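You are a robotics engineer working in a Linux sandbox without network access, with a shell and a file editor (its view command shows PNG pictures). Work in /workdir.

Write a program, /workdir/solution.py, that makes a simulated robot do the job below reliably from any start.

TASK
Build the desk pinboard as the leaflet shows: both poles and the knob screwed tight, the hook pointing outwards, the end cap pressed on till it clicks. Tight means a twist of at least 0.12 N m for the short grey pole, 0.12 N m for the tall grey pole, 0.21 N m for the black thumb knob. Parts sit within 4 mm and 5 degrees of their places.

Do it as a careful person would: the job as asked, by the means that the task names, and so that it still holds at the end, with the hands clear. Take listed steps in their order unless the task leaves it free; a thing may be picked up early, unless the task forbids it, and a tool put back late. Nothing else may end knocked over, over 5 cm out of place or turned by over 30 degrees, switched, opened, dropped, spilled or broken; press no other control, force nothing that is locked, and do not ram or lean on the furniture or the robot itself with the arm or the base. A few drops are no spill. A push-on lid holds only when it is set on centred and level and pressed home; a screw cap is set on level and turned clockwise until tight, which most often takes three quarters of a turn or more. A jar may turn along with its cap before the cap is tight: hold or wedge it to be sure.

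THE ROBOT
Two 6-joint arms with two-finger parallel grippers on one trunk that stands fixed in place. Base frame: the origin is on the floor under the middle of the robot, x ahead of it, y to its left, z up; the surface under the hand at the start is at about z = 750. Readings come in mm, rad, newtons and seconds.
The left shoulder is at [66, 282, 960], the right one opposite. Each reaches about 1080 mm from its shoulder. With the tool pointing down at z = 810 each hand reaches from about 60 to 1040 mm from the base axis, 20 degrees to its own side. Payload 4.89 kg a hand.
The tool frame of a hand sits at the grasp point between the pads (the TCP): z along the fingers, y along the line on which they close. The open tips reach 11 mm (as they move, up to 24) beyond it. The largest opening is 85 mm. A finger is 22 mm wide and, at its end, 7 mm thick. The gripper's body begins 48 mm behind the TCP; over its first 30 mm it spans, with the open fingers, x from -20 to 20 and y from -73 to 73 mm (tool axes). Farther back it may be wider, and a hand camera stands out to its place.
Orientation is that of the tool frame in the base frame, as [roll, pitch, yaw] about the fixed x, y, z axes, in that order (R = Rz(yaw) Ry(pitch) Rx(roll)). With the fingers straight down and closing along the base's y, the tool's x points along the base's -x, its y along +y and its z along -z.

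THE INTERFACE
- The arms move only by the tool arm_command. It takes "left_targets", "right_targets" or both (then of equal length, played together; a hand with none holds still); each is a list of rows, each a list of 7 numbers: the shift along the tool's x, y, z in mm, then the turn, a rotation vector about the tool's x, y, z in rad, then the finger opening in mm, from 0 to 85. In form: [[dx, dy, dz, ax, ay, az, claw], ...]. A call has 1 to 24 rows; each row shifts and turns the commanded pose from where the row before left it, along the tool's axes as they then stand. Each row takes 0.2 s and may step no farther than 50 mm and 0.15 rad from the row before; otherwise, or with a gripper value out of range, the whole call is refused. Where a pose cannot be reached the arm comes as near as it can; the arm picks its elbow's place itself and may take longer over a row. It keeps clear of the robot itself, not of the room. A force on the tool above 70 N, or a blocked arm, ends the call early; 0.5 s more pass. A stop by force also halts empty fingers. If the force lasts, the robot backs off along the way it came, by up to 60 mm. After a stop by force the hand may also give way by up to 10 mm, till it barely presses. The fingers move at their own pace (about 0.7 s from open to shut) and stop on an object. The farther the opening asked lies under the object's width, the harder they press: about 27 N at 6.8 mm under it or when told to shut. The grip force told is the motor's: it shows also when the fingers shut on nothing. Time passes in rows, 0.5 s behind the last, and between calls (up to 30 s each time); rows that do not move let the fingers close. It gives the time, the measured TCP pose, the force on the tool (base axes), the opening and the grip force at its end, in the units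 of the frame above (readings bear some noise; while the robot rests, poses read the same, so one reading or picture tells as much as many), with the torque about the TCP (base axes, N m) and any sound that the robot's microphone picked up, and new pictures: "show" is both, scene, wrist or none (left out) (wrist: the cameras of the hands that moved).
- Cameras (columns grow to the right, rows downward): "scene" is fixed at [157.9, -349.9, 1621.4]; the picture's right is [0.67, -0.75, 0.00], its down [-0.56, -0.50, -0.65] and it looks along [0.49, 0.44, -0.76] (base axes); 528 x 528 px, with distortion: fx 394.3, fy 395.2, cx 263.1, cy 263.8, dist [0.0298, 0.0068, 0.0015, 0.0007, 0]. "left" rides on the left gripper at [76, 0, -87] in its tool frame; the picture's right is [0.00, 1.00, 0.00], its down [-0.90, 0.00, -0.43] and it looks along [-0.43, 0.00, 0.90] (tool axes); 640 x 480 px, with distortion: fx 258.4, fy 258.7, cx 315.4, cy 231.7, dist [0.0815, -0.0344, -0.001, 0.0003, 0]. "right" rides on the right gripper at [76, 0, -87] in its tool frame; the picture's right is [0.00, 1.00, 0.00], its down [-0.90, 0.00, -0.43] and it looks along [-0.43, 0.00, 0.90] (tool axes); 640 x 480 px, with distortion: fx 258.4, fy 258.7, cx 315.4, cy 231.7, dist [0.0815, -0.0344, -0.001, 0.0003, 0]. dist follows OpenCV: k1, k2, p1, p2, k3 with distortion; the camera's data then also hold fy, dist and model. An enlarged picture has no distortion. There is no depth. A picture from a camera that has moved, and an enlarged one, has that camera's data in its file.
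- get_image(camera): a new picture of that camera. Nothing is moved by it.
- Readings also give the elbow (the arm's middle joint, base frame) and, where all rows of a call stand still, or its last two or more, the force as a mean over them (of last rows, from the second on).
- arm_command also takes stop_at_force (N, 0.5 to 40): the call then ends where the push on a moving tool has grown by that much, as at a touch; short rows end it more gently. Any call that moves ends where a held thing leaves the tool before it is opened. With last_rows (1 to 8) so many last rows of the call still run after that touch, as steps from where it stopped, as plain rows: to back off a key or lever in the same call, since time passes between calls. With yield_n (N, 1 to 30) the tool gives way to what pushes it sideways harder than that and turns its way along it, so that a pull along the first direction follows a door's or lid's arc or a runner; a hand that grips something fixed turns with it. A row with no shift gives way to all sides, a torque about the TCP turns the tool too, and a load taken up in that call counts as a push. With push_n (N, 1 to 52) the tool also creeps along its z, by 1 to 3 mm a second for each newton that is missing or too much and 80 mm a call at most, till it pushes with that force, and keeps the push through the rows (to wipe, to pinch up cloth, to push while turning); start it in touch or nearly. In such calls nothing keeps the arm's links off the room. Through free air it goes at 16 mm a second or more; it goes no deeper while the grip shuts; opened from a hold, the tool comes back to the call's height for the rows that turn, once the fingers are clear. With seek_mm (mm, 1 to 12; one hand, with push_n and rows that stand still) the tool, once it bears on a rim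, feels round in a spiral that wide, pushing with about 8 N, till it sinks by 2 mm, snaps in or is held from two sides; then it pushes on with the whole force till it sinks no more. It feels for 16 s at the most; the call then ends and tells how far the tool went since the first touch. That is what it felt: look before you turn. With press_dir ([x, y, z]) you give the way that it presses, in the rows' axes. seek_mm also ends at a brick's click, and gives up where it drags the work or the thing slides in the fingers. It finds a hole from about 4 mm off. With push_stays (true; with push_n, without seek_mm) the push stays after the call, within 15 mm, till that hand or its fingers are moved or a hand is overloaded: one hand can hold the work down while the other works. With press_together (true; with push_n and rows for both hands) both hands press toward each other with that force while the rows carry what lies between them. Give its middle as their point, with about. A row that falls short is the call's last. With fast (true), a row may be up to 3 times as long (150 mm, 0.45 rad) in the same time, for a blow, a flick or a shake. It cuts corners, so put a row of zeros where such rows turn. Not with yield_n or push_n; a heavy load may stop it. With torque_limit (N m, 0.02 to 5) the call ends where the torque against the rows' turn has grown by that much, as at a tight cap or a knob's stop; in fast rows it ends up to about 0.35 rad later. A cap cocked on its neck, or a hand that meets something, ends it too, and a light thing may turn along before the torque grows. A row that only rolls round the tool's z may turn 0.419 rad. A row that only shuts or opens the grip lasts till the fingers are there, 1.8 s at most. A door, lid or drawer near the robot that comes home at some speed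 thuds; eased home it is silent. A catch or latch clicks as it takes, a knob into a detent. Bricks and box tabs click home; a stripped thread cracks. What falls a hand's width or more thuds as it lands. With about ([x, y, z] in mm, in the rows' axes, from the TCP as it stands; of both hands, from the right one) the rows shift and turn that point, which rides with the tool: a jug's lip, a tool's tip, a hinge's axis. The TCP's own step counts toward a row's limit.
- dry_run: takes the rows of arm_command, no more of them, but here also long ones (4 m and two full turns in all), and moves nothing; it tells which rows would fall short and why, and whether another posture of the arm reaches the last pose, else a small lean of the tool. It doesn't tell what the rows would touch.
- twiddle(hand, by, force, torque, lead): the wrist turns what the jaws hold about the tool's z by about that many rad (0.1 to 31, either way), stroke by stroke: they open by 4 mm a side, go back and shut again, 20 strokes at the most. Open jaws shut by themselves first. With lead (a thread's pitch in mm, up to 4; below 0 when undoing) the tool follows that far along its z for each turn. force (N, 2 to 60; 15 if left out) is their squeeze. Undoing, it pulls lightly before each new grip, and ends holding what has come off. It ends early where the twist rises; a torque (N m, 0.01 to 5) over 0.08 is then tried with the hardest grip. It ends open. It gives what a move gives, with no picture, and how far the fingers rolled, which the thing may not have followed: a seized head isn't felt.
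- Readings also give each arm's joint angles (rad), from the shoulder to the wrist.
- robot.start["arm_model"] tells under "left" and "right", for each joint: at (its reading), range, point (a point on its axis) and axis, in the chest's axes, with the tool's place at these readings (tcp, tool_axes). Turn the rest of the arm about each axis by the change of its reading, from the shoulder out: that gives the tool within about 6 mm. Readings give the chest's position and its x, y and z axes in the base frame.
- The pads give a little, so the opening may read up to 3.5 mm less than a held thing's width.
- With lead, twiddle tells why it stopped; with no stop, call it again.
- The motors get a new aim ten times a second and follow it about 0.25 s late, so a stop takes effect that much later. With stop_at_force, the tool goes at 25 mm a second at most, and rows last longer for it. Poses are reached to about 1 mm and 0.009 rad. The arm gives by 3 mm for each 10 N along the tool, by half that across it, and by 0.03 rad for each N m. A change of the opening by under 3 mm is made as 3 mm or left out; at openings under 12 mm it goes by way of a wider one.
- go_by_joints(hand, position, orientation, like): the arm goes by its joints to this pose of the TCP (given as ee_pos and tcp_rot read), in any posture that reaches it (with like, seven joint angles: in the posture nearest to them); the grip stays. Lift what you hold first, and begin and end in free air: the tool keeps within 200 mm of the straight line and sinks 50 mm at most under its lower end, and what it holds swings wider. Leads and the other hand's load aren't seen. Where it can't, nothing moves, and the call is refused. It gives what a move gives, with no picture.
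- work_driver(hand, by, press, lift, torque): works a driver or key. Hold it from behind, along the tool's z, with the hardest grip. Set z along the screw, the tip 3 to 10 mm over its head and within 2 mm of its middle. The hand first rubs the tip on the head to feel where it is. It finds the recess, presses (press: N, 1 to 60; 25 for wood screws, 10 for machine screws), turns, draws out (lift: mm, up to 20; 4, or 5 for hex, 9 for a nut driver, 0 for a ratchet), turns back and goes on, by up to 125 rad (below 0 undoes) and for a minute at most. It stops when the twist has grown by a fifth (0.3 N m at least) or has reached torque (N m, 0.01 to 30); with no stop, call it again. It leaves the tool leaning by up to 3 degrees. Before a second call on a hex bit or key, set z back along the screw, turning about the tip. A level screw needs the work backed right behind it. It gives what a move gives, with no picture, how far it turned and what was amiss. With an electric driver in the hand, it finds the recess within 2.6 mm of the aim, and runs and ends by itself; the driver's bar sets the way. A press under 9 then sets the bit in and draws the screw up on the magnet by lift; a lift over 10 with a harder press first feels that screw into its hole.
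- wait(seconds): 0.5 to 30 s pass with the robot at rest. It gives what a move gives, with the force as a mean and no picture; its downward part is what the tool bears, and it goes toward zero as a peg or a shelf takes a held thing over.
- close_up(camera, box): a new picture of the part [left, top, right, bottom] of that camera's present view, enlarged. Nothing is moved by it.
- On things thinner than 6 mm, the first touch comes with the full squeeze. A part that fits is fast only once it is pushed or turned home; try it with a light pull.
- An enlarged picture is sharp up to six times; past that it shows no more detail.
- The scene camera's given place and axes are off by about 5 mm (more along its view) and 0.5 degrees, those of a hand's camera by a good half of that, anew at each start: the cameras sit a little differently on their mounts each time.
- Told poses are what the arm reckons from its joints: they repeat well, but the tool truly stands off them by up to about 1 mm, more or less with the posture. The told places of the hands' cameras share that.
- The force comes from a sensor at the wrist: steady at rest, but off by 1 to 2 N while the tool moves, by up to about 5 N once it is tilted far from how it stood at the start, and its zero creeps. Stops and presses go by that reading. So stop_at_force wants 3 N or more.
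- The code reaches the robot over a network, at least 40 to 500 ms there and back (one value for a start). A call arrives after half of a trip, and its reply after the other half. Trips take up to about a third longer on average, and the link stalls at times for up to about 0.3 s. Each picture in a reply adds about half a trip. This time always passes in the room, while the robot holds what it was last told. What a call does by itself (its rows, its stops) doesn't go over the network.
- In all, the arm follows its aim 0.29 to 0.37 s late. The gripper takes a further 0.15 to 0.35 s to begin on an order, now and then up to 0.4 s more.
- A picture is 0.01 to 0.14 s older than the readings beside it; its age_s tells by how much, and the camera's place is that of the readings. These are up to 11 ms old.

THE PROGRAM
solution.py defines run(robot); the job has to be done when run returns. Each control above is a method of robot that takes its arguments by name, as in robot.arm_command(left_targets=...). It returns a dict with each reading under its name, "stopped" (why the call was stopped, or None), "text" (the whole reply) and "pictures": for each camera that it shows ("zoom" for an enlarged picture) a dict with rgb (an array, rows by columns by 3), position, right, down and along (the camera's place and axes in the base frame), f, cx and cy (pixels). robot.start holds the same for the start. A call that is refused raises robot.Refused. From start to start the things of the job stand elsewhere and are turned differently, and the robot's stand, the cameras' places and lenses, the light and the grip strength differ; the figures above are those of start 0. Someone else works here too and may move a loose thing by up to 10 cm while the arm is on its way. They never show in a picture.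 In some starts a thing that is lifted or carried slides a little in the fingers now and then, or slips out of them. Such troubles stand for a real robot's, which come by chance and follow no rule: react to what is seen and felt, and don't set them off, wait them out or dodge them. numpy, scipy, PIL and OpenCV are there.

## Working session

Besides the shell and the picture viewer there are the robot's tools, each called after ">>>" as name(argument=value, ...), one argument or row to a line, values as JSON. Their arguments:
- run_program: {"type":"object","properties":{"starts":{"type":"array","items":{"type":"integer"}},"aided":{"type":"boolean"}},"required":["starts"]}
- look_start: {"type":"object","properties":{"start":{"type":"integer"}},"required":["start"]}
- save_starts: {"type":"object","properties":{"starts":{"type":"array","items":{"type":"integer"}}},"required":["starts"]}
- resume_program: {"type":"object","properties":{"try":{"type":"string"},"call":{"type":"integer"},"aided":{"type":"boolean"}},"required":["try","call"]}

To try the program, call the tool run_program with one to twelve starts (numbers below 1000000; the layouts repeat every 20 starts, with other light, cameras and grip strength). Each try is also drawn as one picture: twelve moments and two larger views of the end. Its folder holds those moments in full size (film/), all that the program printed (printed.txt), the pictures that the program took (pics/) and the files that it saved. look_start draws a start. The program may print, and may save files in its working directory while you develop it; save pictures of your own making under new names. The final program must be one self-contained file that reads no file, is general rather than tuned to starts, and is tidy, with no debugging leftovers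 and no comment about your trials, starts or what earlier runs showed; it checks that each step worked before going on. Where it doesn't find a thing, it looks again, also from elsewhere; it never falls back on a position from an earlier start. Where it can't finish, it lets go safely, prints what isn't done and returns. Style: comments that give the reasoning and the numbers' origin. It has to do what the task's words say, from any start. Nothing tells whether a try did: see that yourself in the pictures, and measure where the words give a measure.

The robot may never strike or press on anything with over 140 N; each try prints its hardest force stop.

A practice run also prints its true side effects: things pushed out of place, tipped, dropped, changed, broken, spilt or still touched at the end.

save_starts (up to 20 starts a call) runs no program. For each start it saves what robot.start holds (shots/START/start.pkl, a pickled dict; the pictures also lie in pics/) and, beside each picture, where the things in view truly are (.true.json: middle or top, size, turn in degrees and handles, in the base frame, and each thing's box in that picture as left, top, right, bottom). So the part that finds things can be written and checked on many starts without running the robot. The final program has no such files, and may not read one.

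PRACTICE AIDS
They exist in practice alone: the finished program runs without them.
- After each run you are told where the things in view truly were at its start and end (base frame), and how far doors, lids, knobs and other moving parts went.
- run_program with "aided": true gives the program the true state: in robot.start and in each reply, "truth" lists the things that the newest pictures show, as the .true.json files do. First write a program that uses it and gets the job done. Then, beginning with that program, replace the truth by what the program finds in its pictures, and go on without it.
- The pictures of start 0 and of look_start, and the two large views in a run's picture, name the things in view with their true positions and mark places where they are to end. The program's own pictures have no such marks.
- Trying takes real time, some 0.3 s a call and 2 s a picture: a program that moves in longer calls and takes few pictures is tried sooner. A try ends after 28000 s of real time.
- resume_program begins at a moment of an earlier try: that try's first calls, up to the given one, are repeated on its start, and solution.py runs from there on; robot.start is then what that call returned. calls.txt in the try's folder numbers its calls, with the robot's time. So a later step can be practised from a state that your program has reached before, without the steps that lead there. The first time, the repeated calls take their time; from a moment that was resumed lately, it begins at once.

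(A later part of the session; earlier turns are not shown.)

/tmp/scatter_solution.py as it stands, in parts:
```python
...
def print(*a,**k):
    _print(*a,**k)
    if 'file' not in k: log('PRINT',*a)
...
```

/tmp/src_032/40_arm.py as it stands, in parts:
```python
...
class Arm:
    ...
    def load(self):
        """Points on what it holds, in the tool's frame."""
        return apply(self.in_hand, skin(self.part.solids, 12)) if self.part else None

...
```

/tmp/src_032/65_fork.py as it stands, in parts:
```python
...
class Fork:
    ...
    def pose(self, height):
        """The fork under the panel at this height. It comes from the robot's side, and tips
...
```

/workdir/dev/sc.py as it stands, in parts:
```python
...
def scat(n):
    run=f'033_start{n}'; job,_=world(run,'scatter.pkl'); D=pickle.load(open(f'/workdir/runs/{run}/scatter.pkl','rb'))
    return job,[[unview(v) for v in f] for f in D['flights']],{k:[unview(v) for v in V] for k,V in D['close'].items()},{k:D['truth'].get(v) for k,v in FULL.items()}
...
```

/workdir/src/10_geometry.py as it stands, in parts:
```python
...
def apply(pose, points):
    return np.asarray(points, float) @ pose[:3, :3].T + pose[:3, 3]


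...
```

```bash
cd /workdir; cat src/70_build.py
```

```text
# ======================================================================================
# The job
# ======================================================================================

# The holes have 0.6 to 1 mm of play. Where two tries at the measured place fail, the
# next ones go round it.
PECKS = [(0, 0)] * 2 + [(radius * math.cos(2.4 * k), radius * math.sin(2.4 * k))
                        for k, radius in enumerate(np.linspace(0.6, 1.6, 6))]

Choice = namedtuple("Choice", "arm width grip pose goal")


def wide(width):
    """The opening with which the fingers come down round a part."""
    return min(width + 22, 85)


class Job(Desk):
    def __init__(self, robot):
        super().__init__(robot)
        self.surveyor = Surveyor(self)
        self.taken_from = None

    # ---- taking a part ----

    def best_grip(self, part, goal, bodies):
        """The arm, the grip and the part's turns that suit both ends of its way."""
        choices = {}

        def cost(option):
            arm, width, grip = option
            points = apply(grip, hand_balls(round(width) + 4)[0])
            if min(solid.distance(points).min() for solid in part.solids) < 0.5:
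                return math.inf
            take, pose = best_spin(arm, part.spins, part.pose, grip, HOVER, wide(width), bodies[arm])
            if pose is None:
                return math.inf
            put, end = best_spin(arm, part.fits, goal, grip, part.over, width + 12, bodies[arm])
            if end is not None and part.solids is PANEL:
                put += min(Fork(self, arm, part, end).cost(grip), 5)
            choices[id(option)] = Choice(arm, width, grip, pose, end)
            return take + put

        options = [(price, (arm, width, grip)) for price, width, grip in part.grips() for arm in self.arms]
        return choices.get(id(cheapest(options, cost)[1]))

    def choose(self, part, goal):
        """The best grip for which the ways to the part and on to the goal are clear; None if none is."""
        bodies = {arm: self.obstacles(arm, part) for arm in self.arms}
        for _ in range(6):
            choice = self.best_grip(part, goal, bodies)
            if choice is None:
                return None
            arm, width, grip, pose, end = choice
            first, last = raised(pose @ grip, HOVER), raised(end @ grip, part.over)
            load = apply(inverse(grip), skin(part.solids, 12))
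            if not clear_way(arm, arm.home, first, wide(width), bodies[arm]):
                arm.refused.append(first)
            elif not clear_way(arm, first, last, width, bodies[arm], load):
                arm.refused += [first, last]
            else:
                return choice
        return None

    def take(self, part, goal):
        """Grip a part so that it can be brought to the goal, and lift it."""
        for _ in range(4):
            choice = self.choose(part, goal)
            if choice is None:
                raise Setback(f"no grip on the {part.name} is in reach and clear of the room")
            arm, width, grip, part.pose, _ = choice
            self.travel(arm, raised(part.pose @ grip, HOVER), wide(width))
            self.measure_loose(arm, part)
            if np.linalg.norm((part.pose - choice.pose)[:3] * [30, 30, 30, 1]) < 7:
                break
        else:
            raise Setback(f"the {part.name} does not stay where it was seen")
        self.close_round(arm, part.pose @ grip, width, part)
        # Closing has drawn the part to the middle between the pads.
        arm.part, arm.in_hand, arm.held = part, inverse(arm.pose) @ part.pose, arm.width
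        arm.in_hand[1, 3] = inverse(grip)[1, 3]
        self.taken_from = part.pose
        if self.on_board(part):
            self.withdraw(arm)
        else:
            arm.lift(HOVER, 12)
        arm.check_hold()
        return arm

    def close_round(self, arm, pose, width, part):
        """Feel the way down to this pose and shut the fingers, which have to stop at this width."""
        arm.move(raised(pose, HOVER - 10))
        if arm.feel_down(HOVER - 10, 5):
            if (arm.aim - pose)[2, 3] > 3:
                raise Setback(f"the fingers met something on their way to the {part.name}")
            arm.lift(1)
        arm.grip(0)
        if abs(arm.width - width) > 4:
            arm.grip(wide(width))
            raise Setback(f"the fingers did not close on the {part.name}")

    def bring(self, arm, goal, height):
        """Carry the held part over the goal; returns the goal, turned as suits the arm."""
        part, grip = arm.part, inverse(arm.in_hand)
        _, goal = best_spin(arm, part.fits, goal, grip, height, arm.width + 12, self.obstacles(arm))
        if goal is None:
            raise Setback(f"the {part.name} cannot be brought there as it is held")
        self.travel(arm, raised(goal @ grip, height))
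        return goal

    def let_go(self, arm):
        arm.check_hold()
        arm.part.pose, arm.part = arm.pose @ arm.in_hand, None
        arm.grip(arm.width + 12)

    def put_down(self, arm, spot):
        self.bring(arm, spot, HOVER)
        arm.feel_down(HOVER + 3)
        self.let_go(arm)
        self.withdraw(arm)
        self.park(arm)

    # ---- keeping later parts within reach ----

    def hemmed_in(self):
        """The parts that could not be fitted when their turn comes, with the earlier ones in the way."""
        poses, result = [part.pose for part in self.parts], []
        for part in self.to_do():
            if self.choose(part, self.goal(part)) is None:
                result.append(part)
            part.pose = self.goal(part)
        for part, pose in zip(self.parts, poses):
            part.pose = pose
        return result

    def make_room(self):
        """Move such parts to open ground while that can still be done."""
        hemmed_in = self.hemmed_in()
        for part in hemmed_in:
            here = part.pose
            for spot in islice(self.surveyor.free_spots(part), 5):
                part.pose = spot
                helps = set(self.hemmed_in()) <= set(hemmed_in) - {part}
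                part.pose = here
                if helps and self.choose(part, spot):
                    self.put_down(self.take(part, spot), spot)
                    break

    # ---- putting a part on ----

    def put_on(self, arm):
        """Bring the held part down on its place as far as it goes by itself, and let go."""
        part = arm.part
        goal = self.bring(arm, self.goal(part), part.over)
        witness = Witness(self, self.other(arm), part, part.rims(goal), arm.bodies(goal @ inverse(arm.in_hand), 10))
        for peck in PECKS:
            self.line_up(arm, shifted(goal, (*peck, 0)), witness)
            arm.touching = True
            if part.solids is PANEL:
                return Fork(self, arm, part, goal).lower()
            free = arm.weigh()
            if self.pass_rim(arm, goal, free):
                return self.lower(arm, goal, free)
            arm.touching = False
            arm.lift(part.over - arm.height(goal), 5)
            arm.check_hold()
        raise Setback(f"the {part.name} does not find its way over the rim")

    def line_up(self, arm, goal, witness):
        """Bring the held part's hole over its rim, and the part square to its place.

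        The arm rounds its turns to 0.009 rad, which is 1.7 mm at the tall pole's foot. So
        the last correction is a mere shift, taken from pictures made after the last turn.
        """
        part = arm.part
        askew = np.clip(1.5 / (part.hull.high - part.hull.low).max(), 0.007, 0.02)
        for last in (False, False, False, True):
            # A part that slides does so along the pads, or turns between them.
            seen = witness.sight((10, 4, 12, 0.02, 0.12, 0 if part.round else 0.03), arm.pose)
            arm.in_hand = inverse(arm.pose) @ seen
            if last or np.linalg.norm(rotvec(seen[:3, :3].T @ goal[:3, :3])[:3 - part.round]) < askew:
                break
            arm.move(raised(goal, part.over) @ inverse(arm.in_hand), 5)
            arm.check_hold()
        miss = apply(goal, part.gates[0].point) - apply(seen, part.gates[0].point)
        arm.move(frame(arm.pose[:3, 3] + miss * [1, 1, 0], arm.aim[:3, :3]), 5)
        arm.check_hold()

    def pass_rim(self, arm, goal, free):
        """Feel the way past the rim in small steps; False if the part lands on it."""
        height = arm.part.gates[0].height
        if arm.feel_down(arm.height(goal) - height):
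            return False
        while arm.height(goal) > height - 4:
            arm.follow([raised(arm.aim, -1.5)])
            force, torque = arm.weigh() - free
            if force[2] > 3 or np.linalg.norm(torque[:2]) > 0.25:
                return False
        return True

    def lower(self, arm, goal, free):
        """Go on down to the seat. Where the part rubs, give way: 0.15 mm to the newton."""
        while arm.feel_down(arm.height(goal) + 2) and arm.height(goal) > arm.part.proud + 1.5:
            arm.check_hold()
            before = arm.height(goal)
            arm.lift(2)
            arm.move(shifted(arm.aim, 0.15 * (arm.weigh() - free)[0] * [1, 1, 0]))
            if arm.feel_down(4, 2) and arm.height(goal) > before - 0.7:
                break
        self.let_go(arm)

    # ---- making it fast ----

    def clear_hands(self):
        for arm in self.arms:
            self.withdraw(arm)
        for arm in self.arms:
            self.park(arm)

    def come_over(self, part, grips, opening):
        """Bring the hand that gets there best over a part on the board; returns it and its pose on the part."""
        self.clear_hands()
        at, options = raised(self.goal(part), part.proud / 2), []
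        for arm, (price, grip) in product(self.arms, grips):
            cost, pose = best_spin(arm, part.spins, at, grip, HOVER, opening, self.obstacles(arm, part))
            if pose is not None:
                options.append((price + cost, arm, pose, grip))
        if not options:
            raise Setback(f"no hand gets down on the {part.name}")
        _, arm, pose, grip = min(options, key=lambda option: option[0])
        self.travel(arm, raised(pose @ grip, HOVER), opening)
        return arm, pose, grip

    def regrip(self, part):
        """Grip a pole or the knob on its stud, along the stud's axis."""
        hold = part.holds[0]
        arm, pose, grip = self.come_over(part, [(0, grip_pose(hold, 0))], wide(hold.width))
        found = self.measure(arm, part, pose, (3, 3, 3, 0.05, 0.05, 0))
        if found.support < 0.45:
            raise Setback(f"the {part.name} is not on its stud")
        self.close_round(arm, shifted(pose, (found.pose - pose)[:3, 3]) @ grip, hold.width, part)
        return arm

    def screw(self, arm, part):
        """Turn the part till it takes half as much again as the task asks for, twice in a row."""
        tight = 0
        for _ in range(8):
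            reply = self.robot.twiddle(hand=arm.hand, by=31, force=15, torque=1.5 * part.twist, lead=1)
            arm.read(reply)
            arm.aim, arm.opening = arm.pose, arm.width
            stopped = reply["stopped"] or ""
            tight = tight + 1 if "rose to the torque" in stopped or "turns too hard" in stopped else 0
            if tight == 2 or stopped and not tight:
                break
        arm.grip(part.holds[0].width + 14)
        if tight < 2:
            raise Setback(f"the {part.name} does not come tight")

    def fingertips_on(self, part):
        """Touch the middle of a part's top with shut fingers."""
        hold = Hold(0, 0, part.hull.high[2], 0, 0)
        grips = [(2 * abs(lean), grip_pose(hold._replace(heading=side), lean))
                 for lean in LEANS[:7] for side in ((0,) if part.round else (math.pi / 2, 0))]
        arm, _, _ = self.come_over(part, grips, 0)
        arm.touching = True
        arm.lift(20 - HOVER)
        if not arm.feel_down(26 + part.proud, 2):
            raise Setback(f"the {part.name} is not felt at its place")
        return arm

    def click(self, part):
        """Press the cap harder and harder till it is heard to snap home."""
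        arm = self.fingertips_on(part)
        for push in (20, 35, 50):
            arm.follow([arm.aim] * 10, push_n=push, press_dir=[*map(float, -arm.aim[2, :3])])
            if self.snapped():
                break
        arm.lift(10, 5)
        if not self.snapped():
            raise Setback("the end cap does not click")

    def snapped(self):
        return any(arm.snapped for arm in self.arms)

    def inspect(self, part):
        """Measure the part on the board. The task allows 4 mm and 5 degrees; what is screwed or
        pressed home has to be down to within 2.5 mm. A doubt is checked by the other camera."""
        goal = self.goal(part)
        for arm in sorted(self.arms, key=lambda arm: -arm.side * goal[1, 3]):
            self.clear_hands()
            part.pose = goal
            with suppress(Setback):
                witness = Witness(self, arm, part, part.rims(raised(goal, 5 - part.gates[0].height)))
                part.pose = witness.sight((4, 4, 15, 0.06, 0.06, 0 if part.round else 0.15))
                off = inverse(goal) @ part.pose
                # The hook droops by up to 7 degrees in its play, till the cap holds it down.
                turns = np.degrees(rotvec(off[:3, :3])) * [1, 0.5 if part.solids is HOOK else 1, 1]
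                if (np.linalg.norm(off[:3, 3]) < 3.5 and off[2, 3] < (2.5 if part.proud else 3.5)
                        and np.linalg.norm(turns) < 4.5):
                    return arm
        raise Setback(f"the {part.name} does not sit at its place")

    def fit_on(self, part):
        """Do what is left to do for this part."""
        arm = next((arm for arm in self.arms if arm.part), None)
        if arm is None and self.loose(part):
            for arm in self.arms:
                arm.snapped = False
            arm = self.take(part, self.goal(part))
        coaxial = False
        if arm:
            self.put_on(arm)
            coaxial = (arm.in_hand[2, 2] < -0.9997 and np.linalg.norm(arm.in_hand[:2, 3]) < 2
                       and abs(arm.held - part.holds[0].width) < 4)
        if part.twist:
            self.screw(arm if coaxial else self.regrip(part), part)
        elif part.solids is CAP:
            self.click(part)
        elif part.solids is PANEL:   # friction may have kept it from sinking all the way
            self.fingertips_on(part)
        witness = self.inspect(part)
        self.built.append(part)
        if part.twist:   # screwing may turn the whole board a little
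            board = self.board()
            view = self.view(witness, apply(board.pose, board.hull.skin(40)))
            found = self.fit(board.solids, board.pose, [view], [self.base] + self.built, (3, 3, 0, 0, 0, 0.01))
            if found.support > SEEN:
                self.move_board(found.pose)
        self.park(witness)

    def loose(self, part):
        """Whether the part has to be taken: it is not on the board, or hangs too high to be made fast."""
        if not self.on_board(part):
            return True
        height = (part.pose - self.goal(part))[2, 3]
        return height > part.proud + 3 and part.solids is not PANEL or not part.round and abs(
            math.sin(heading(part.pose) - heading(self.base.pose))) > 0.07

    # ---- when a step fails ----

    def recover(self):
        """Bring both hands out and home, and find out how things stand now."""
        for arm in self.arms:
            arm.weigh()
            arm.aim = arm.pose
            if arm.part and abs(arm.width - arm.held) > 2:
                self.find_in_hand(arm)
            elif not arm.part and arm.width > arm.opening + 1:
                arm.grip(arm.width + 12)
            self.withdraw(arm)
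        if not self.surveyor.calibrated:
            return
        held = [arm.part for arm in self.arms]
        self.surveyor.survey([self.base] + [part for part in self.to_do()[:1] if part not in held
                                            and (part.pose is None or not self.on_board(part))])

    def find_in_hand(self, arm):
        """The fingers have closed further: the part is gone, or they have caught it higher up."""
        part = arm.part
        part.astray = True
        if arm.width > 3:
            pose = arm.pose @ arm.in_hand
            view = self.view(arm, apply(raised(pose, -20), part.hull.skin(40)))
            found = max((self.fit(part.solids, raised(pose, -drop), [view], [part], (6, 3, 6, 0.05, 0.15, 0),
                                  about=arm.pose) for drop in range(0, 51, 10)), key=lambda found: found.support)
            if found.support > 0.45:
                arm.in_hand, arm.held = inverse(arm.pose) @ found.pose, arm.width
                return
            arm.feel_down(arm.aim[2, 3] - TABLE - 30)
            arm.grip(arm.width + 12)
        arm.part = part.pose = None

    def persist(self, step, *arguments):
        """Try a step till it works, with a look at how things stand after each setback."""
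        for attempt in range(6):
            try:
                if attempt:
                    self.recover()
                return step(*arguments)
            except (Setback, self.robot.Refused) as trouble:
                print(f"Setback: {trouble}")
        raise Setback("it failed six times")

    def prepare(self):
        if self.top is None:
            self.surveyor.find_desk()
        if not self.surveyor.calibrated:
            self.surveyor.calibrate()
        self.surveyor.survey([self.base] + self.parts)

    def build(self):
        self.persist(self.prepare)
        for part in self.parts:
            if part.solids in (LEDGE, PANEL):
                self.persist(self.make_room)
            self.persist(self.fit_on, part)

    def finish(self):
        """Put back what a hand still holds, and take both hands clear."""
        for arm in self.arms:
            with suppress(Setback, self.robot.Refused):
                self.withdraw(arm)
                if arm.part:
                    self.put_down(arm, self.taken_from)
            with suppress(Setback, self.robot.Refused):
                if arm.part:
                    arm.feel_down(arm.aim[2, 3] - TABLE)
                    self.let_go(arm)
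                    self.withdraw(arm)
                self.park(arm)


def run(robot):
    job = Job(robot)
    try:
        job.build()
        print("The pinboard is built.")
    except Setback as trouble:
        print(f"Giving up, as {trouble}. Not done: " + ", ".join(part.name for part in job.to_do()))
    finally:
        job.finish()
```

```bash
cd /workdir; cat dev/trace.py dev/drop.py; echo ------; cat dev/scatter.py
```

```text
# ---- dev tracing
import pickle,time,traceback,sys
LOG=open('log.txt','w')
np.set_printoptions(precision=2,suppress=True,linewidth=200)
def log(*a): print(*a,file=LOG,flush=True)
_print=print
def print(*a,**k):
    _print(*a,**k)
    if 'file' not in k: log('PRINT',*a)
def ps(P): return 'None' if P is None else f"{P[:3,3].round(1)} r{np.degrees(rotvec(P[:3,:3]/np.linalg.norm(P[:3,:3],axis=0))).round(1)}"
N=[0]; JOB=[]; TAG=['start']; QUIET=[0]
def snap(tag,view,*bodies):
    im=view.rgb.copy()
    for pose,solids in bodies:
        for u,v in Edges(view,solids,pose,8).pixels: cv2.circle(im,(int(round(u*16)),int(round(v*16))),14,(255,0,0),-1,cv2.LINE_AA,4)
    N[0]+=1; cv2.imwrite(f'v{N[0]:03d}_{tag}.jpg',im[::-1,::-1,::-1],[1,80])
def st(a,tag):
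    r=a.reply; extra=[l[:110] for l in r['text'].split('\n') if not l.startswith(('left_','right_','chest','t:','left j','right j','stopped'))]
    rel='rel '+ps(inverse(JOB[0].goal(a.part))@a.pose@a.in_hand) if a.part else ''
    log(f"    [{tag}] t{r['t']:.0f} p{a.pose[:3,3]} F{a.force} T{np.array(r[a.hand+'_ft_torque'])} w{a.width} {rel} {'STOP '+r['stopped'][:130] if r['stopped'] else ''} {extra or ''}")
def ser(solids): return [(type(s).__name__,s.__dict__) for s in solids]
def serv(v): return dict(png=cv2.imencode('.png',v.rgb)[1],hand=v.hand,f=v.f,centre=v.centre,told=v.told,pose=v.pose,screens=[(p,ser(s)) for p,s in v.screens])
def hook(cls,name,after=None,before=None):
    f=getattr(cls,name)
    def g(self,*a,**k):
        if before: before(self,*a,**k)
        t=time.process_time(); r=f(self,*a,**k)
        if after: after(self,r,time.process_time()-t,*a,**k)
        return r
    setattr(cls,name,g)
def a_follow(s,r,dt,poses,**o):
    miss=np.linalg.norm((s.pose-poses[-1])[:3,3])
    if r or 'push_n' in o or miss>3.5 or 'heard' in s.reply['text']: st(s,f'{s.hand} n{len(poses)} {o} miss{miss:.1f}')
hook(Arm,'follow',a_follow)
hook(Arm,'grip',lambda s,r,dt,w:w==0 and st(s,'shut'))
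hook(Arm,'weigh',lambda s,r,dt:s.part and log(f"    w {(inverse(JOB[0].goal(s.part))@s.pose@s.in_hand)[:3,3]} F{r[0]} T{r[1]}"))
hook(Arm,'read',lambda s,r,dt,reply:'fingers rolled' in reply['text'] and st(s,'twiddle'))
def a_fit(s,f,dt,solids,guess,views,subjects,*spreads,about=None):
    if QUIET[0]: return
    fr=sys._getframe(2); who=fr.f_code.co_name
    if who=='fit_board': who='rough' if spreads[0][0]>2 else 'exact'
    if who=='measure': who=fr.f_back.f_code.co_name
    what='board' if subjects[0] is s.base or who=='exact' or len(solids)!=len(subjects[0].solids) or solids[0] is not subjects[0].solids[0] else 'part'
    tag=f"{TAG[0].replace(' ','')}_{who.replace('measure_','')}_{what}"
    d=inverse(about if about is not None else frame(guess[:3,3]))
    log(f'  fit v{N[0]+1} {tag} sup {f.support:.2f} n{f.count} shift',ps(d@f.pose@inverse(guess)@inverse(d)))
    V=[v.behind(s.bodies(*subjects)) for v in views]
    if f.support<.55 or TAG[0] in DUMP and what=='part' and who=='sight': pickle.dump(dict(solids=ser(solids),guess=guess,views=[serv(v) for v in V],spread=spreads[-1],about=about,fit=tuple(f)),open(f'f{N[0]+1:03d}_{tag}.pkl','wb'))
    for v in V[:0 if who=='rough' and f.support>.55 else None]: snap(tag,v,(f.pose,solids))
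DUMP=('knob','end cap')
hook(Desk,'fit',a_fit)
def state(job):
    return dict(things=[(t.pose,t.astray) for t in job.things],built=[p.name for p in job.built],top=ser([job.top]),hues=job.hues,walls=[(p,ser(s)) for p,s in job.walls],
        arms=[dict(aim=a.aim,opening=a.opening,mount=a.mount,camera=a.camera,touching=a.touching,in_hand=a.in_hand,part=a.part and a.part.name,held=a.held) for a in job.arms])
def b_survey(s,desk,views,things):
    QUIET[0]=1; pickle.dump(dict(state(desk),views=[serv(v) for v in views]),open(f'survey{N[0]+1:03d}.pkl','wb')); s.old={t:t.pose for t in desk.things}
def a_survey(s,r,dt,desk,views,things):
    QUIET[0]=0
    log(f'SURVEY v{N[0]+1} {dt:.0f}s missing:',[t.name for t in things if t not in s.found+[desk.rest]],'; '.join(f'{t.name} {ps(t.pose)}' for t in s.found if t.astray or s.old[t] is not None and np.linalg.norm((t.pose-s.old[t])[:3,3])>8))
    for v in views: snap('survey',v,*[t.body for t in s.found])
hook(Survey,'__init__',a_survey,b_survey)
hook(Job,'__init__',lambda s,r,dt,robot:JOB.append(s))
hook(Surveyor,'find_desk',lambda s,r,dt:log('desk',s.desk.top.low,s.desk.top.high))
hook(Surveyor,'calibrate',lambda s,r,dt:log('cal',*[ps(a.mount) for a in s.desk.arms]))
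def a_choose(s,r,dt,part,goal):
    if sys._getframe(2).f_code.co_name=='take':
        log(f'  choose {part.name}:',r and f'{r.arm.hand} w{r.width} grip {r.grip[:3,3].round()} lean {math.degrees(math.acos(min(1,-r.grip[2,2]))):.0f} roll {r.arm.roll(r.pose@r.grip):.2f} at {r.pose[:3,3].round()}',f'({dt:.1f}s)')
hook(Job,'choose',a_choose)
hook(Job,'hemmed_in',lambda s,r,dt:log('hemmed',[p.name for p in r],f'{dt:.0f}s'))
hook(Job,'put_down',lambda s,r,dt,arm,spot:log('put down',ps(spot)))
hook(Witness,'choose_lookouts',lambda s,r,dt,b:log(f'  lookouts {s.arm.hand}',*[((P@s.arm.camera)[:3,3]-s.rims.mean(0)).round() for P in r],f'({dt:.1f}s)'))
hook(Witness,'sight',lambda s,r,dt,*a:log('  SIGHT' if s.desk.other(s.arm).part else '  INSPECT',s.part.name,ps(inverse(s.desk.goal(s.part))@r)))
hook(Fork,'rings',lambda s,r,dt,sp:log(f'  RINGS h{s.height:.0f} shift{s.shift[:2]}',r[0][0],r[0][1],f'{r[1]:.2f} w{s.guide.width}'))
def b_fit_on(s,part):
    TAG[0]=part.name; t=s.robot.wait(seconds=0.5)['t']; log('=====',part.name,f't{t:.0f}')
    f=f'state_{part.name.replace(" ","")}.pkl'
    if not __import__('os').path.exists(f): pickle.dump(dict(state(s),t=t),open(f,'wb'))
hook(Job,'fit_on',None,b_fit_on)
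hook(Job,'regrip',None,lambda s,p:log('  REGRIP'))
def a_build(s,r,dt):
    for p in s.parts[5:6]: s.built.remove(p); s.inspect(p); s.built.append(p)
hook(Job,'build',a_build)
hook(Job,'finish',None,lambda s:log('FINISH',f"t{s.arms[0].reply['t']:.0f} cpu{time.process_time():.0f}"))


# ---- dev: let go of parts on purpose, to practise the recovery
DROP=set(); RNG=[]; ROWS=(3,22)
_rows=Arm.rows
def rows(self,poses):
    cmd=_rows(self,poses)
    if not RNG: RNG.append(np.random.default_rng(int(abs(self.robot.start['pictures']['left']['f'])*1e4)))
    if self.part and self.part.name in DROP and getattr(self,'count',None) is None:
        DROP.discard(self.part.name); self.count=int(RNG[0].integers(*ROWS)); log(f'  DROP {self.part.name} at row {self.count}')
    for row in cmd[self.hand+'_targets']:
        if getattr(self,'count',None) is None: break
        self.count-=1
        if self.count<=0: row[6]=min(self.held+5,85.)
        if self.count==0: log('  DROPPED at',self.aim[:3,3].round())
    return cmd
Arm.rows=rows
_follow=Arm.follow
def follow(self,poses,**o):
    if getattr(self,'count',None) is None and not (self.part and self.part.name in DROP): return _follow(self,poses,**o)
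    for k in range(0,len(poses),8):
        r=_follow(self,poses[k:k+8],**o)
        if self.count is not None and self.count<=0:
            self.count=None; self.robot.wait(seconds=1); _follow(self,[self.aim]*3); return 'the held thing left the tool'
        if r: return r
Arm.follow=follow
------


def build(self):
    self.persist(self.prepare)
    P={p.name:p for p in self.parts}; rng=np.random.default_rng(int(abs(self.base.pose[0,3])*1e3))
    order=['cup','knob','shelf','end cap','hook','spacer','tall pole','short pole']+[['panel'],['ledge'],['panel']][rng.integers(3)]
    for n in order:
        part=P[n]; DROP.add(n); TAG[0]=n
        try:
            arm=self.take(part,self.goal(part)); self.bring(arm,self.goal(part),part.over+40)
            arm.count=1; arm.lift(3)
        except Setback as e: log('SETBACK',e)
        for a in self.arms:
            a.count=None
            if a.part: a.part=None; part.pose=None; part.astray=True
        DROP.clear()
        with suppress(Setback): self.clear_hands()
    truth={}
    _cu=self.robot.close_up
    def look(self_,points,margin=12):
        v=_look(self_,points,margin); return v
    class R:
        def __init__(s,r): s.r=r
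        def __getattr__(s,k): return getattr(s.r,k)
        def close_up(s,**k):
            r=s.r.close_up(**k); truth.update({t['name']:t for t in r.get('truth') or []}); return r
    for a in self.arms: a.robot=R(self.robot)
    flights=[[serv(v) for v in self.surveyor.fly_over(self.arms,f)] for f in FLIGHTS[:2]]
    truth.update({t['name']:t for t in self.robot.get_image(camera='scene').get('truth') or []})
    D=dict(state(self),flights=flights,close={})
    FULL={'cup':'teal pen cup','knob':'black thumb knob','shelf':'small maple shelf','end cap':'cream end cap','hook':'headset hook','spacer':'purple spacer','tall pole':'tall grey pole','short pole':'short grey pole','panel':'pink felt panel','ledge':'pen ledge'}
    for n in order:
        t=truth.get(FULL[n]); log('TRUTH',n,t and {k:v for k,v in t.items() if k not in('name','box','size')})
    for n in order:
        t=truth.get(FULL[n])
        if not t or t['centre'][2]<740: continue
        c=np.array(t['centre']); r=np.linalg.norm(t['size'])/2+8; arm=self.arms[int(c[1]<0)]
        try:
            self.park(self.other(arm))
            W=Witness(self,arm,P[n],c[None]); D['close'][n]=[]
            for pose in W.lookouts:
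                self.go(arm,pose); D['close'][n].append(serv(self.view(arm,c+Box(*[(-r*.8,r*.8)]*3).skin(1000))))
        except Setback as e: log('SETBACK',n,e)
    D['truth']=truth
    pickle.dump(D,open('scatter.pkl','wb'))
Job.build=build
```

```bash
cd /workdir; for f in dev/sc.py dev/sc2.py dev/sc3.py dev/sc5.py dev/lib.py dev/ld.py; do echo "--- $f"; cat $f; done
```

```text
--- dev/sc.py
from sv import *
FULL={'cup':'teal pen cup','knob':'black thumb knob','shelf':'small maple shelf','end cap':'cream end cap','hook':'headset hook','spacer':'purple spacer','tall pole':'tall grey pole','short pole':'short grey pole','panel':'pink felt panel','ledge':'pen ledge'}
def scat(n):
    run=f'033_start{n}'; job,_=world(run,'scatter.pkl'); D=pickle.load(open(f'/workdir/runs/{run}/scatter.pkl','rb'))
    return job,[[unview(v) for v in f] for f in D['flights']],{k:[unview(v) for v in V] for k,V in D['close'].items()},{k:D['truth'].get(v) for k,v in FULL.items()}
if __name__=='__main__':
    ims=[]
    for a in sys.argv[1:]:
        n,name=a.split(':'); job,F,C,T=scat(int(n))
        for v in C.get(name,[]):
            im=v.rgb[::-1,::-1].copy(); cv2.putText(im,a,(5,30),0,1,(255,255,0),2); ims.append(im)
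    mont(ims,6,sc=.4,flip=False)
--- dev/sc2.py
# leads for the scattered parts vs truth
from sc import *
for n in map(int,sys.argv[1:]):
    job,F,C,T=scat(n); t0=time.time(); S=Survey(job,F[0],job.things); print(n,'missing',[t.name for t in job.things if t not in S.found and not t.astray],f'{time.time()-t0:.0f}s'); out={}
    for p in sorted(job.parts,key=Thing.bulk,reverse=True):
        if not p.astray: continue
        t0=time.time(); L=S.scan.leads(p); t=T[p.name]; out[p.name]=L
        G=S.scan.colours(p); sc=partial(S.scan.judge(G,1-np.max([v for _,v in G],0)),ring=shell_points(p))
        c=np.array(t['centre']) if t else np.zeros(3)
        print('  ',p.name,t and t['tilt'],' | '.join((f"{(apply(P,p.middle)-c).round()} t{math.degrees(math.acos(np.clip(P[2,2],-1,1))):.0f}" if np.linalg.norm(apply(P,p.middle)-c)<35 or not t else 'x')+f" {sc(P[None])[0]:.2f}" for P in L),flush=True)
    pickle.dump(out,open(f'/tmp/leads{n}.pkl','wb'))
--- dev/sc3.py
# make_out on the close views, lead = truth + noise
from sc import *
rng=np.random.default_rng(1)
def tilt(P): return math.degrees(math.acos(np.clip(P[2,2],-1,1)))
_fit=Desk.fit; LAST=[]
def f2(s,*a,**k):
    r=_fit(s,*a,**k); LAST.append(r); return r
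Desk.fit=f2
for n in map(int,sys.argv[1:]):
    job,F,C,T=scat(n); out={}; ims=[]
    for p in job.parts:
        if len(C.get(p.name,[]))<2: continue
        t=T[p.name]; c=np.array(t['centre']); best=None; t0=time.time(); LAST.clear()
        L=[P for P in pickle.load(open(f'/tmp/leads{n}.pkl','rb')).get(p.name,[]) if np.linalg.norm(apply(P,p.middle)-c)<30]
        axes=L[0][:3,:3] if L else turn(z=math.radians(t['yaw']))@(turn(y=math.radians(t['tilt'])) if p.round else turn(x=math.radians(t['tilt'])))
        f=job.make_out(p,p.centred(c+rng.uniform(-6,6,3),axes),C[p.name])
        rival=max([g.evidence for g in LAST if g.pose[:3,2]@f.pose[:3,2]<.8]+[-99])
        print(n,p.name,f"true t{t['tilt']} got t{tilt(f.pose):.0f}",(apply(f.pose,p.middle)-c).round(),f'sup {f.support:.2f} ev {f.evidence:.0f} rival {rival:.0f} {time.time()-t0:.0f}s',flush=True); out[p.name]=f.pose
    pickle.dump(out,open(f'/tmp/made{n}.pkl','wb'))
--- dev/sc5.py
from sc import *
M={'end cap':(0,8.2),'cup':(62,17),'short pole':(0,3.3),'tall pole':(0,3.3)}
a=np.linspace(0,2*np.pi,24,False); circle=np.c_[np.cos(a),np.sin(a),0*a]
for n in (41,43,45,58,59):
    job,F,C,T=scat(n); made=pickle.load(open(f'/tmp/made{n}.pkl','rb'))
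    for p in job.parts:
        if p.name not in M or p.name not in made: continue
        z,r=M[p.name]; out=[]
        P=made[p.name]; Q=P@p.centred(p.middle,turn(x=np.pi)); Q=job.fit(p.solids,Q,C[p.name],[p],(2,2,3,.1,.1,0) if p.size[2]<70 else (1,1,3,.01,.01,0),about=Q@frame(p.middle)).pose
        for tag,X in (('as',P),('rev',Q)):
            o=[]
            for v in C[p.name]:
                face=unit(v.eye-apply(X,(0,0,z)))@X[:3,2]*(1 if z else -1)
                if face<.2 or apply(X,(0,0,z))[2]<755 or p.solids in POLES and abs(X[2,2])>.9: continue
                g=np.log(v.rgb.astype(np.float32).mean(2)+8)
                i,u=(sample(g,v.project(apply(X,circle*q+[0,0,z]))[None])[0] for q in (r-1.8,r+1.5))
                o.append(f'f{face:.1f} med {np.median(u-i):.2f} mean {np.mean(u-i):.2f} q25 {np.percentile(u-i,25):.2f}')
            out.append(f'{tag} {o}')
        if 'f' in str(out).replace('rev',''): print(n,p.name,T[p.name]['tilt'],*out)
--- dev/lib.py
import glob,pickle,sys
for f in sorted(glob.glob('/workdir/src/*.py')): exec(compile(open(f).read(),f,'exec'))
from show import mont
np.set_printoptions(precision=2,suppress=True,linewidth=170)
def draw(view,solids,pose,im=None,col=(255,0,0),up=1):
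    im=cv2.resize(view.rgb,None,fx=up,fy=up,interpolation=cv2.INTER_CUBIC) if im is None else im
    e=Edges(view,solids,pose)
    for u,v in (e.pixels+.5)*up-.5: cv2.circle(im,(int(round(u*16)),int(round(v*16))),12,col,-1,cv2.LINE_AA,4)
    return im
def tpose(t,off=(0,0),z=750):
    R=turn(z=math.radians(t['yaw'])); return frame(np.array([*t['centre'][:2],z])+R@[*off,0],R)
--- dev/ld.py
from lib import *
def unser(L):
    out=[]
    for n,d in L:
        o=object.__new__(globals()[n]); o.__dict__.update(d); out.append(o)
    return out
def load(run,n):
    f=glob.glob(f'/workdir/runs/{run}/f{n:03d}_*.pkl')[0]; d=pickle.load(open(f,'rb'))
    vs=[]
    for v in d['views']:
        o=object.__new__(View); o.rgb=cv2.imdecode(v['png'],-1); o.f=v['f']; o.centre=v['centre']; o.told=v['told']; o.pose=v['pose']; o.screens=[(p,unser(s)) for p,s in v['screens']]; o._slopes={}
        vs.append(o)
    d['views']=vs; d['solids']=unser(d['solids']); d['fit']=Fit(*d['fit']); return d
def ps(P): return f"{P[:3,3]} r{np.degrees(rotvec(P[:3,:3]))}"
```

```bash
cd /workdir; cat dev/sv.py; cat dev/t14.py | head -40; ls dev
```

```text
# sv.py RUN IDX [names]  : replay a dumped survey, verbose for the named things
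from ld import *
from sd import FR
import time,re
def unview(v):
    o=object.__new__(View); o.rgb=cv2.imdecode(v['png'],-1); o.hand=v.get('hand') or ('left' if v['told'][1,3]>0 else 'right'); o.f=v['f']; o.centre=v['centre']; o.told=v['told']; o.pose=v['pose']; o.screens=[(p,unser(s)) for p,s in v['screens']]; o._slopes={}; return o
def world(run,f):
    S=pickle.load(open(f'/workdir/runs/{run}/{f}','rb')); job=Job(FR(int(run.split('start')[1].split('_')[0])))
    P={p.name:p for p in job.parts}
    for t,(pose,astray) in zip(job.things,S['things']): t.pose,t.astray=pose,astray
    job.built=[P[n] for n in S['built']]; job.top=unser(S['top'])[0]; job.hues=S.get('hues',{}); job.walls=[(p,unser(s)) for p,s in S['walls']]
    for a,d in zip(job.arms,S['arms']): a.__dict__.update(d); a.part=P.get(d['part']); a.pose=a.aim; a.width=a.held if a.part else a.opening
    return job,[unview(v) for v in S.get('views',[])]
if __name__=='__main__':
    job,V=world(sys.argv[1],f'survey{int(sys.argv[2]):03d}.pkl'); WANT=sys.argv[3].split(',') if len(sys.argv)>3 else []
    _r=Survey.refine; last={}
    def refine(s,t,g,u):
        f=_r(s,t,g,u)
        if t.name in WANT:
            judge=s.scan.judge(t); col=lambda P:judge(P[None],ring_points(t,raised(P,-750)))[0]
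            print('  ',t.name,g[:3,3].round(),round(math.degrees(heading(g))),f'col {col(g):.2f} -> ',ps(f.pose),f'{f.support:.2f} n{f.count} col {col(f.pose):.2f}'); last.setdefault(t,(f.pose,t.solids))
        return f
    Survey.refine=refine
    t0=time.time(); S=Survey(job,V,job.things); print('missing',[t.name for t in job.things if t not in S.found],f'{time.time()-t0:.0f}s')
    ims=[]
    for v in V:
        im=v.rgb.copy()
        for P,So in [t.body for t in S.found]: im=draw(v,So,P,im,(0,255,0))
        for t,(P,So) in last.items(): im=draw(v,So,P,im)
        ims.append(im)
    mont(ims,3,sc=.75)
# offline planner test from truth
from t10 import *
import json
def truth(n):
    T={}
    for f in glob.glob(f'/workdir/shots/{n}/**/*.true.json',recursive=True):
        d=json.load(open(f)); d=d if isinstance(d,list) else d.get('things',d)
        T.update({t['name']:t for t in d})
    return T
def from_truth(n):
    job=Job(FR(n)); T=truth(n); w=T['board wiper']['centre'] if 'board wiper' in T else [610,-485]
    for t in job.things:
        if t.name in NAMES and NAMES[t.name][0] in T: m,o,z=NAMES[t.name]; t.pose=tpose(T[m],o,z)
    L=[t for t in job.things if t.name=='leaflet']
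    if 'pinboard leaflet' in T: L[0].pose=tpose(T['pinboard leaflet'],(0,-68))@L[0].rests[0]
    L[1].pose=frame((w[0]+233,w[1]-195,750),turn(z=-math.pi/2))@L[1].rests[0]
    job.rest.pose=raised(job.parts[3].pose,-6); job.top=Box((w[0]-112,w[0]+360),(-950,w[1]+1060),(750,750))
    back,left,far=*(job.top.high[:2]+15),3000
    job.walls=[(np.eye(4),[Box(*s)]) for s in (((0,far),(-far,far),(600,750)),((back,far),(-far,far),(0,far)),((0,far),(left,far),(0,far)))]
    for a in job.arms: a.aim=a.pose=a.home
    return job
if __name__=='__main__':
  for n in map(int,sys.argv[1:]):
    job=from_truth(n); out=[]; t=time.time()
    for part in job.parts:
        for a in job.arms: a.aim=a.pose=a.home; a.part=None
        try:
            c=job.choose(part,job.goal(part))
            if c is None: raise Setback('no grip')
            arm,width,grip,start,_=c
            c2,g=best_spin(arm,part.fits,job.goal(part),grip,part.over,width+12,job.obstacles(arm,part))
            o=f"{part.name[:5]} {arm.hand[0]}{math.degrees(math.acos(min(1,-grip[2,2]))):.0f}"
            if part.solids is PANEL: o+=f' fork{Fork(job,arm,part,g).cost(grip):.1f}'
            arm.opening=wide(width)
            if job.way(arm,arm.aim,raised(start@grip,HOVER)) is None: o+=' NOWAY1'
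            arm.part,arm.in_hand,arm.width,arm.opening=part,inverse(grip),width,0; w=job.other(arm)
            arm.aim=arm.pose=raised(start@grip,HOVER)
            if job.way(arm,arm.aim,raised(g@grip,part.over)) is None: o+=' NOWAY2'
            arm.aim=arm.pose=raised(g@grip,part.over); R=part.rims(g)
            W=Witness(job,w,part,R,arm.bodies(g@grip,10))
_state.py
aid.py
aidlib.py
base.py
col.py
col2.py
d1.py
d2.py
dims.py
drop.py
e1.py
e10.py
e2.py
e3.py
e4.py
e5.py
e6.py
e7.py
e8.py
e9.py
ed.py
exp.py
kn.py
kn2.py
ld.py
lg.sh
lib.py
m.py
mkres.py
mont.py
prof.py
rect.py
res.py
s1.py
sc.py
sc2.py
sc3.py
sc4.py
sc5.py
scatter.py
sd.py
show.py
src_032
sv.py
t1.py
t10.py
t11.py
t12.py
t13.py
t14.py
t15.py
t2.py
t3.py
t4.py
t5.py
t6.py
t7.py
t8.py
t9.py
trace.py
```

```bash
cd /workdir/dev; time python sc2.py 41 43 2>&1 | tail -30
```

```text
41 missing ['panel rest'] 9s
   ledge 10 [ 3. 14. -8.] t2 0.73 | x 0.71 | x 0.70 | x 0.67 | x 0.65
   shelf 0 x 0.21 | x 0.20 | x 0.20 | x 0.20 | x 0.20
   cup 90 [  2. -26. -14.] t88 0.57 | x 0.52 | [  1.  13. -13.] t86 0.51 | x 0.47 | x 0.46
   knob 83 x 0.66 | x 0.64 | x 0.63 | x 0.63 | x 0.64
   spacer 0 [-0. -2.  1.] t2 0.76
   end cap 97 [-1.  0.  6.] t89 0.77 | x 0.65 | x 0.70 | x 0.66 | x 0.65
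   tall pole 0 x 0.59 | x 0.58 | x 0.58 | x 0.48 | x 0.47
   short pole 99 [-0. -1. -5.] t89 0.69 | x 0.61 | [15.  1. -7.] t91 0.64 | [-21.  -3.  -5.] t89 0.60 | x 0.50
43 missing ['panel rest'] 8s
   panel 0 [-2. -2. -2.] t180 0.42 | [17.  7. -2.] t180 0.38 | [-25. -12.  -7.] t4 0.36 | x 0.29 | x 0.29
   hook 90 x 0.66 | x 0.62 | x 0.61 | x 0.55 | x 0.57
   cup 90 [1. 0. 1.] t91 0.64 | x 0.49 | x 0.49 | x 0.49 | x 0.48
   knob 0 [1. 0. 3.] t50 0.80 | x 0.67 | x 0.62 | x 0.58 | x 0.60
   spacer 0 [0. 1. 2.] t178 0.78 | x 0.39 | x 0.32
   end cap 180 x 0.68 | x 0.66 | x 0.66 | x 0.57 | [-3. -0.  6.] t86 0.66
   tall pole 0 x 0.57 | x 0.57 | x 0.63 | x 0.60 | x 0.57
   short pole 90 x 0.63 | [ -0. -12. -14.] t92 0.65 | x 0.57 | x 0.58 | x 0.61
real	1m2.149s
user	0m59.778s
sys	0m4.136s
```

```bash
cd /workdir/dev; cat > sc6.py <<'EOF'
from sc import *
for n in map(int,sys.argv[1:]):
    job,F,C,T=scat(n); L=pickle.load(open(f'/tmp/leads{n}.pkl','rb'))
    print(n,'top',job.top.low,job.top.high,'base',job.base.pose[:3,3].round())
    for p in job.parts:
        if p.name in L: print('  ',p.name,T[p.name] and T[p.name]['centre'],'|',*[apply(P,p.middle).round() for P in L[p.name]])
EOF
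python sc6.py 41 43
```

```text
41 top [ 348. -906.  750.] [820. 674. 750.] base [572. 163. 750.]
   ledge [476.0, 150.0, 770.0] | [479. 164. 762.] [483. 112. 764.] [472. 198. 762.] [492.  87. 761.] [508. 147. 788.]
   short pole [618.0, 55.0, 769.0] | [618.  54. 764.] [ 539. -262.  883.] [633.  56. 762.] [597.  52. 764.] [448. 104. 759.]
   tall pole [539.0, -261.0, 857.0] | [632.  53. 762.] [590.  52. 762.] [ 536. -264.  895.] [444. 128. 759.] [438. 169. 761.]
   spacer [643.0, 121.0, 772.0] | [643. 119. 773.]
   end cap [508.0, -27.0, 762.0] | [507. -27. 768.] [468.  52. 761.] [434. 245. 761.] [513. 138. 761.] [505. 186. 762.]
   shelf [410.0, 443.0, 761.0] | [445. 238. 760.] [499.  51. 762.] [459. 101. 760.] [452. 140. 761.] [449. 169. 762.]
   knob [-767.0, -1293.0, 15.0] | [840. -97. 768.] [380. -24. 960.] [385. -66. 987.] [376. 171. 946.] [ 384. -254.  995.]
   cup [565.0, 199.0, 784.0] | [567. 173. 770.] [555. 229. 820.] [566. 212. 771.] [ 334. -583.  781.] [ 334. -547.  781.]
43 top [ 448. -958.  750.] [924. 586. 750.] base [711. -22. 750.]
   short pole [678.0, -103.0, 772.0] | [ 684. -327.  879.] [ 678. -115.  758.] [684. -67. 829.] [683. -38. 824.] [ 676. -137.  762.]
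   tall pole [747.0, -277.0, 857.0] | [681. -67. 857.] [ 684. -323.  840.] [ 678. -113.  758.] [ 677. -131.  760.] [682. -36. 837.]
   panel [657.0, 205.0, 810.0] | [655. 203. 808.] [674. 212. 808.] [632. 193. 803.] [705. 223. 800.] [604. 182. 808.]
   spacer [547.0, -283.0, 772.0] | [ 547. -282.  774.] [ 547. -234.  955.] [ 557. -329.  997.]
   hook [551.0, 489.0, 761.0] | [ 940. -474.  760.] [ 941. -514.  762.] [834. 577. 784.] [935. 187. 760.] [864. 577. 783.]
   end cap [538.0, -332.0, 760.0] | [683. -58. 761.] [679. -90. 761.] [ 675. -142.  761.] [768. 246. 868.] [ 535. -332.  766.]
   knob [774.0, -354.0, 760.0] | [ 775. -354.  763.] [565. 471. 773.] [ 941. -497.  762.] [ 917. -478.  796.] [ 944. -523.  763.]
   cup [742.0, 188.0, 770.0] | [743. 188. 771.] [ 432. -458.  771.] [ 428. -316.  771.] [ 435. -676.  775.] [ 432. -581.  772.]
```

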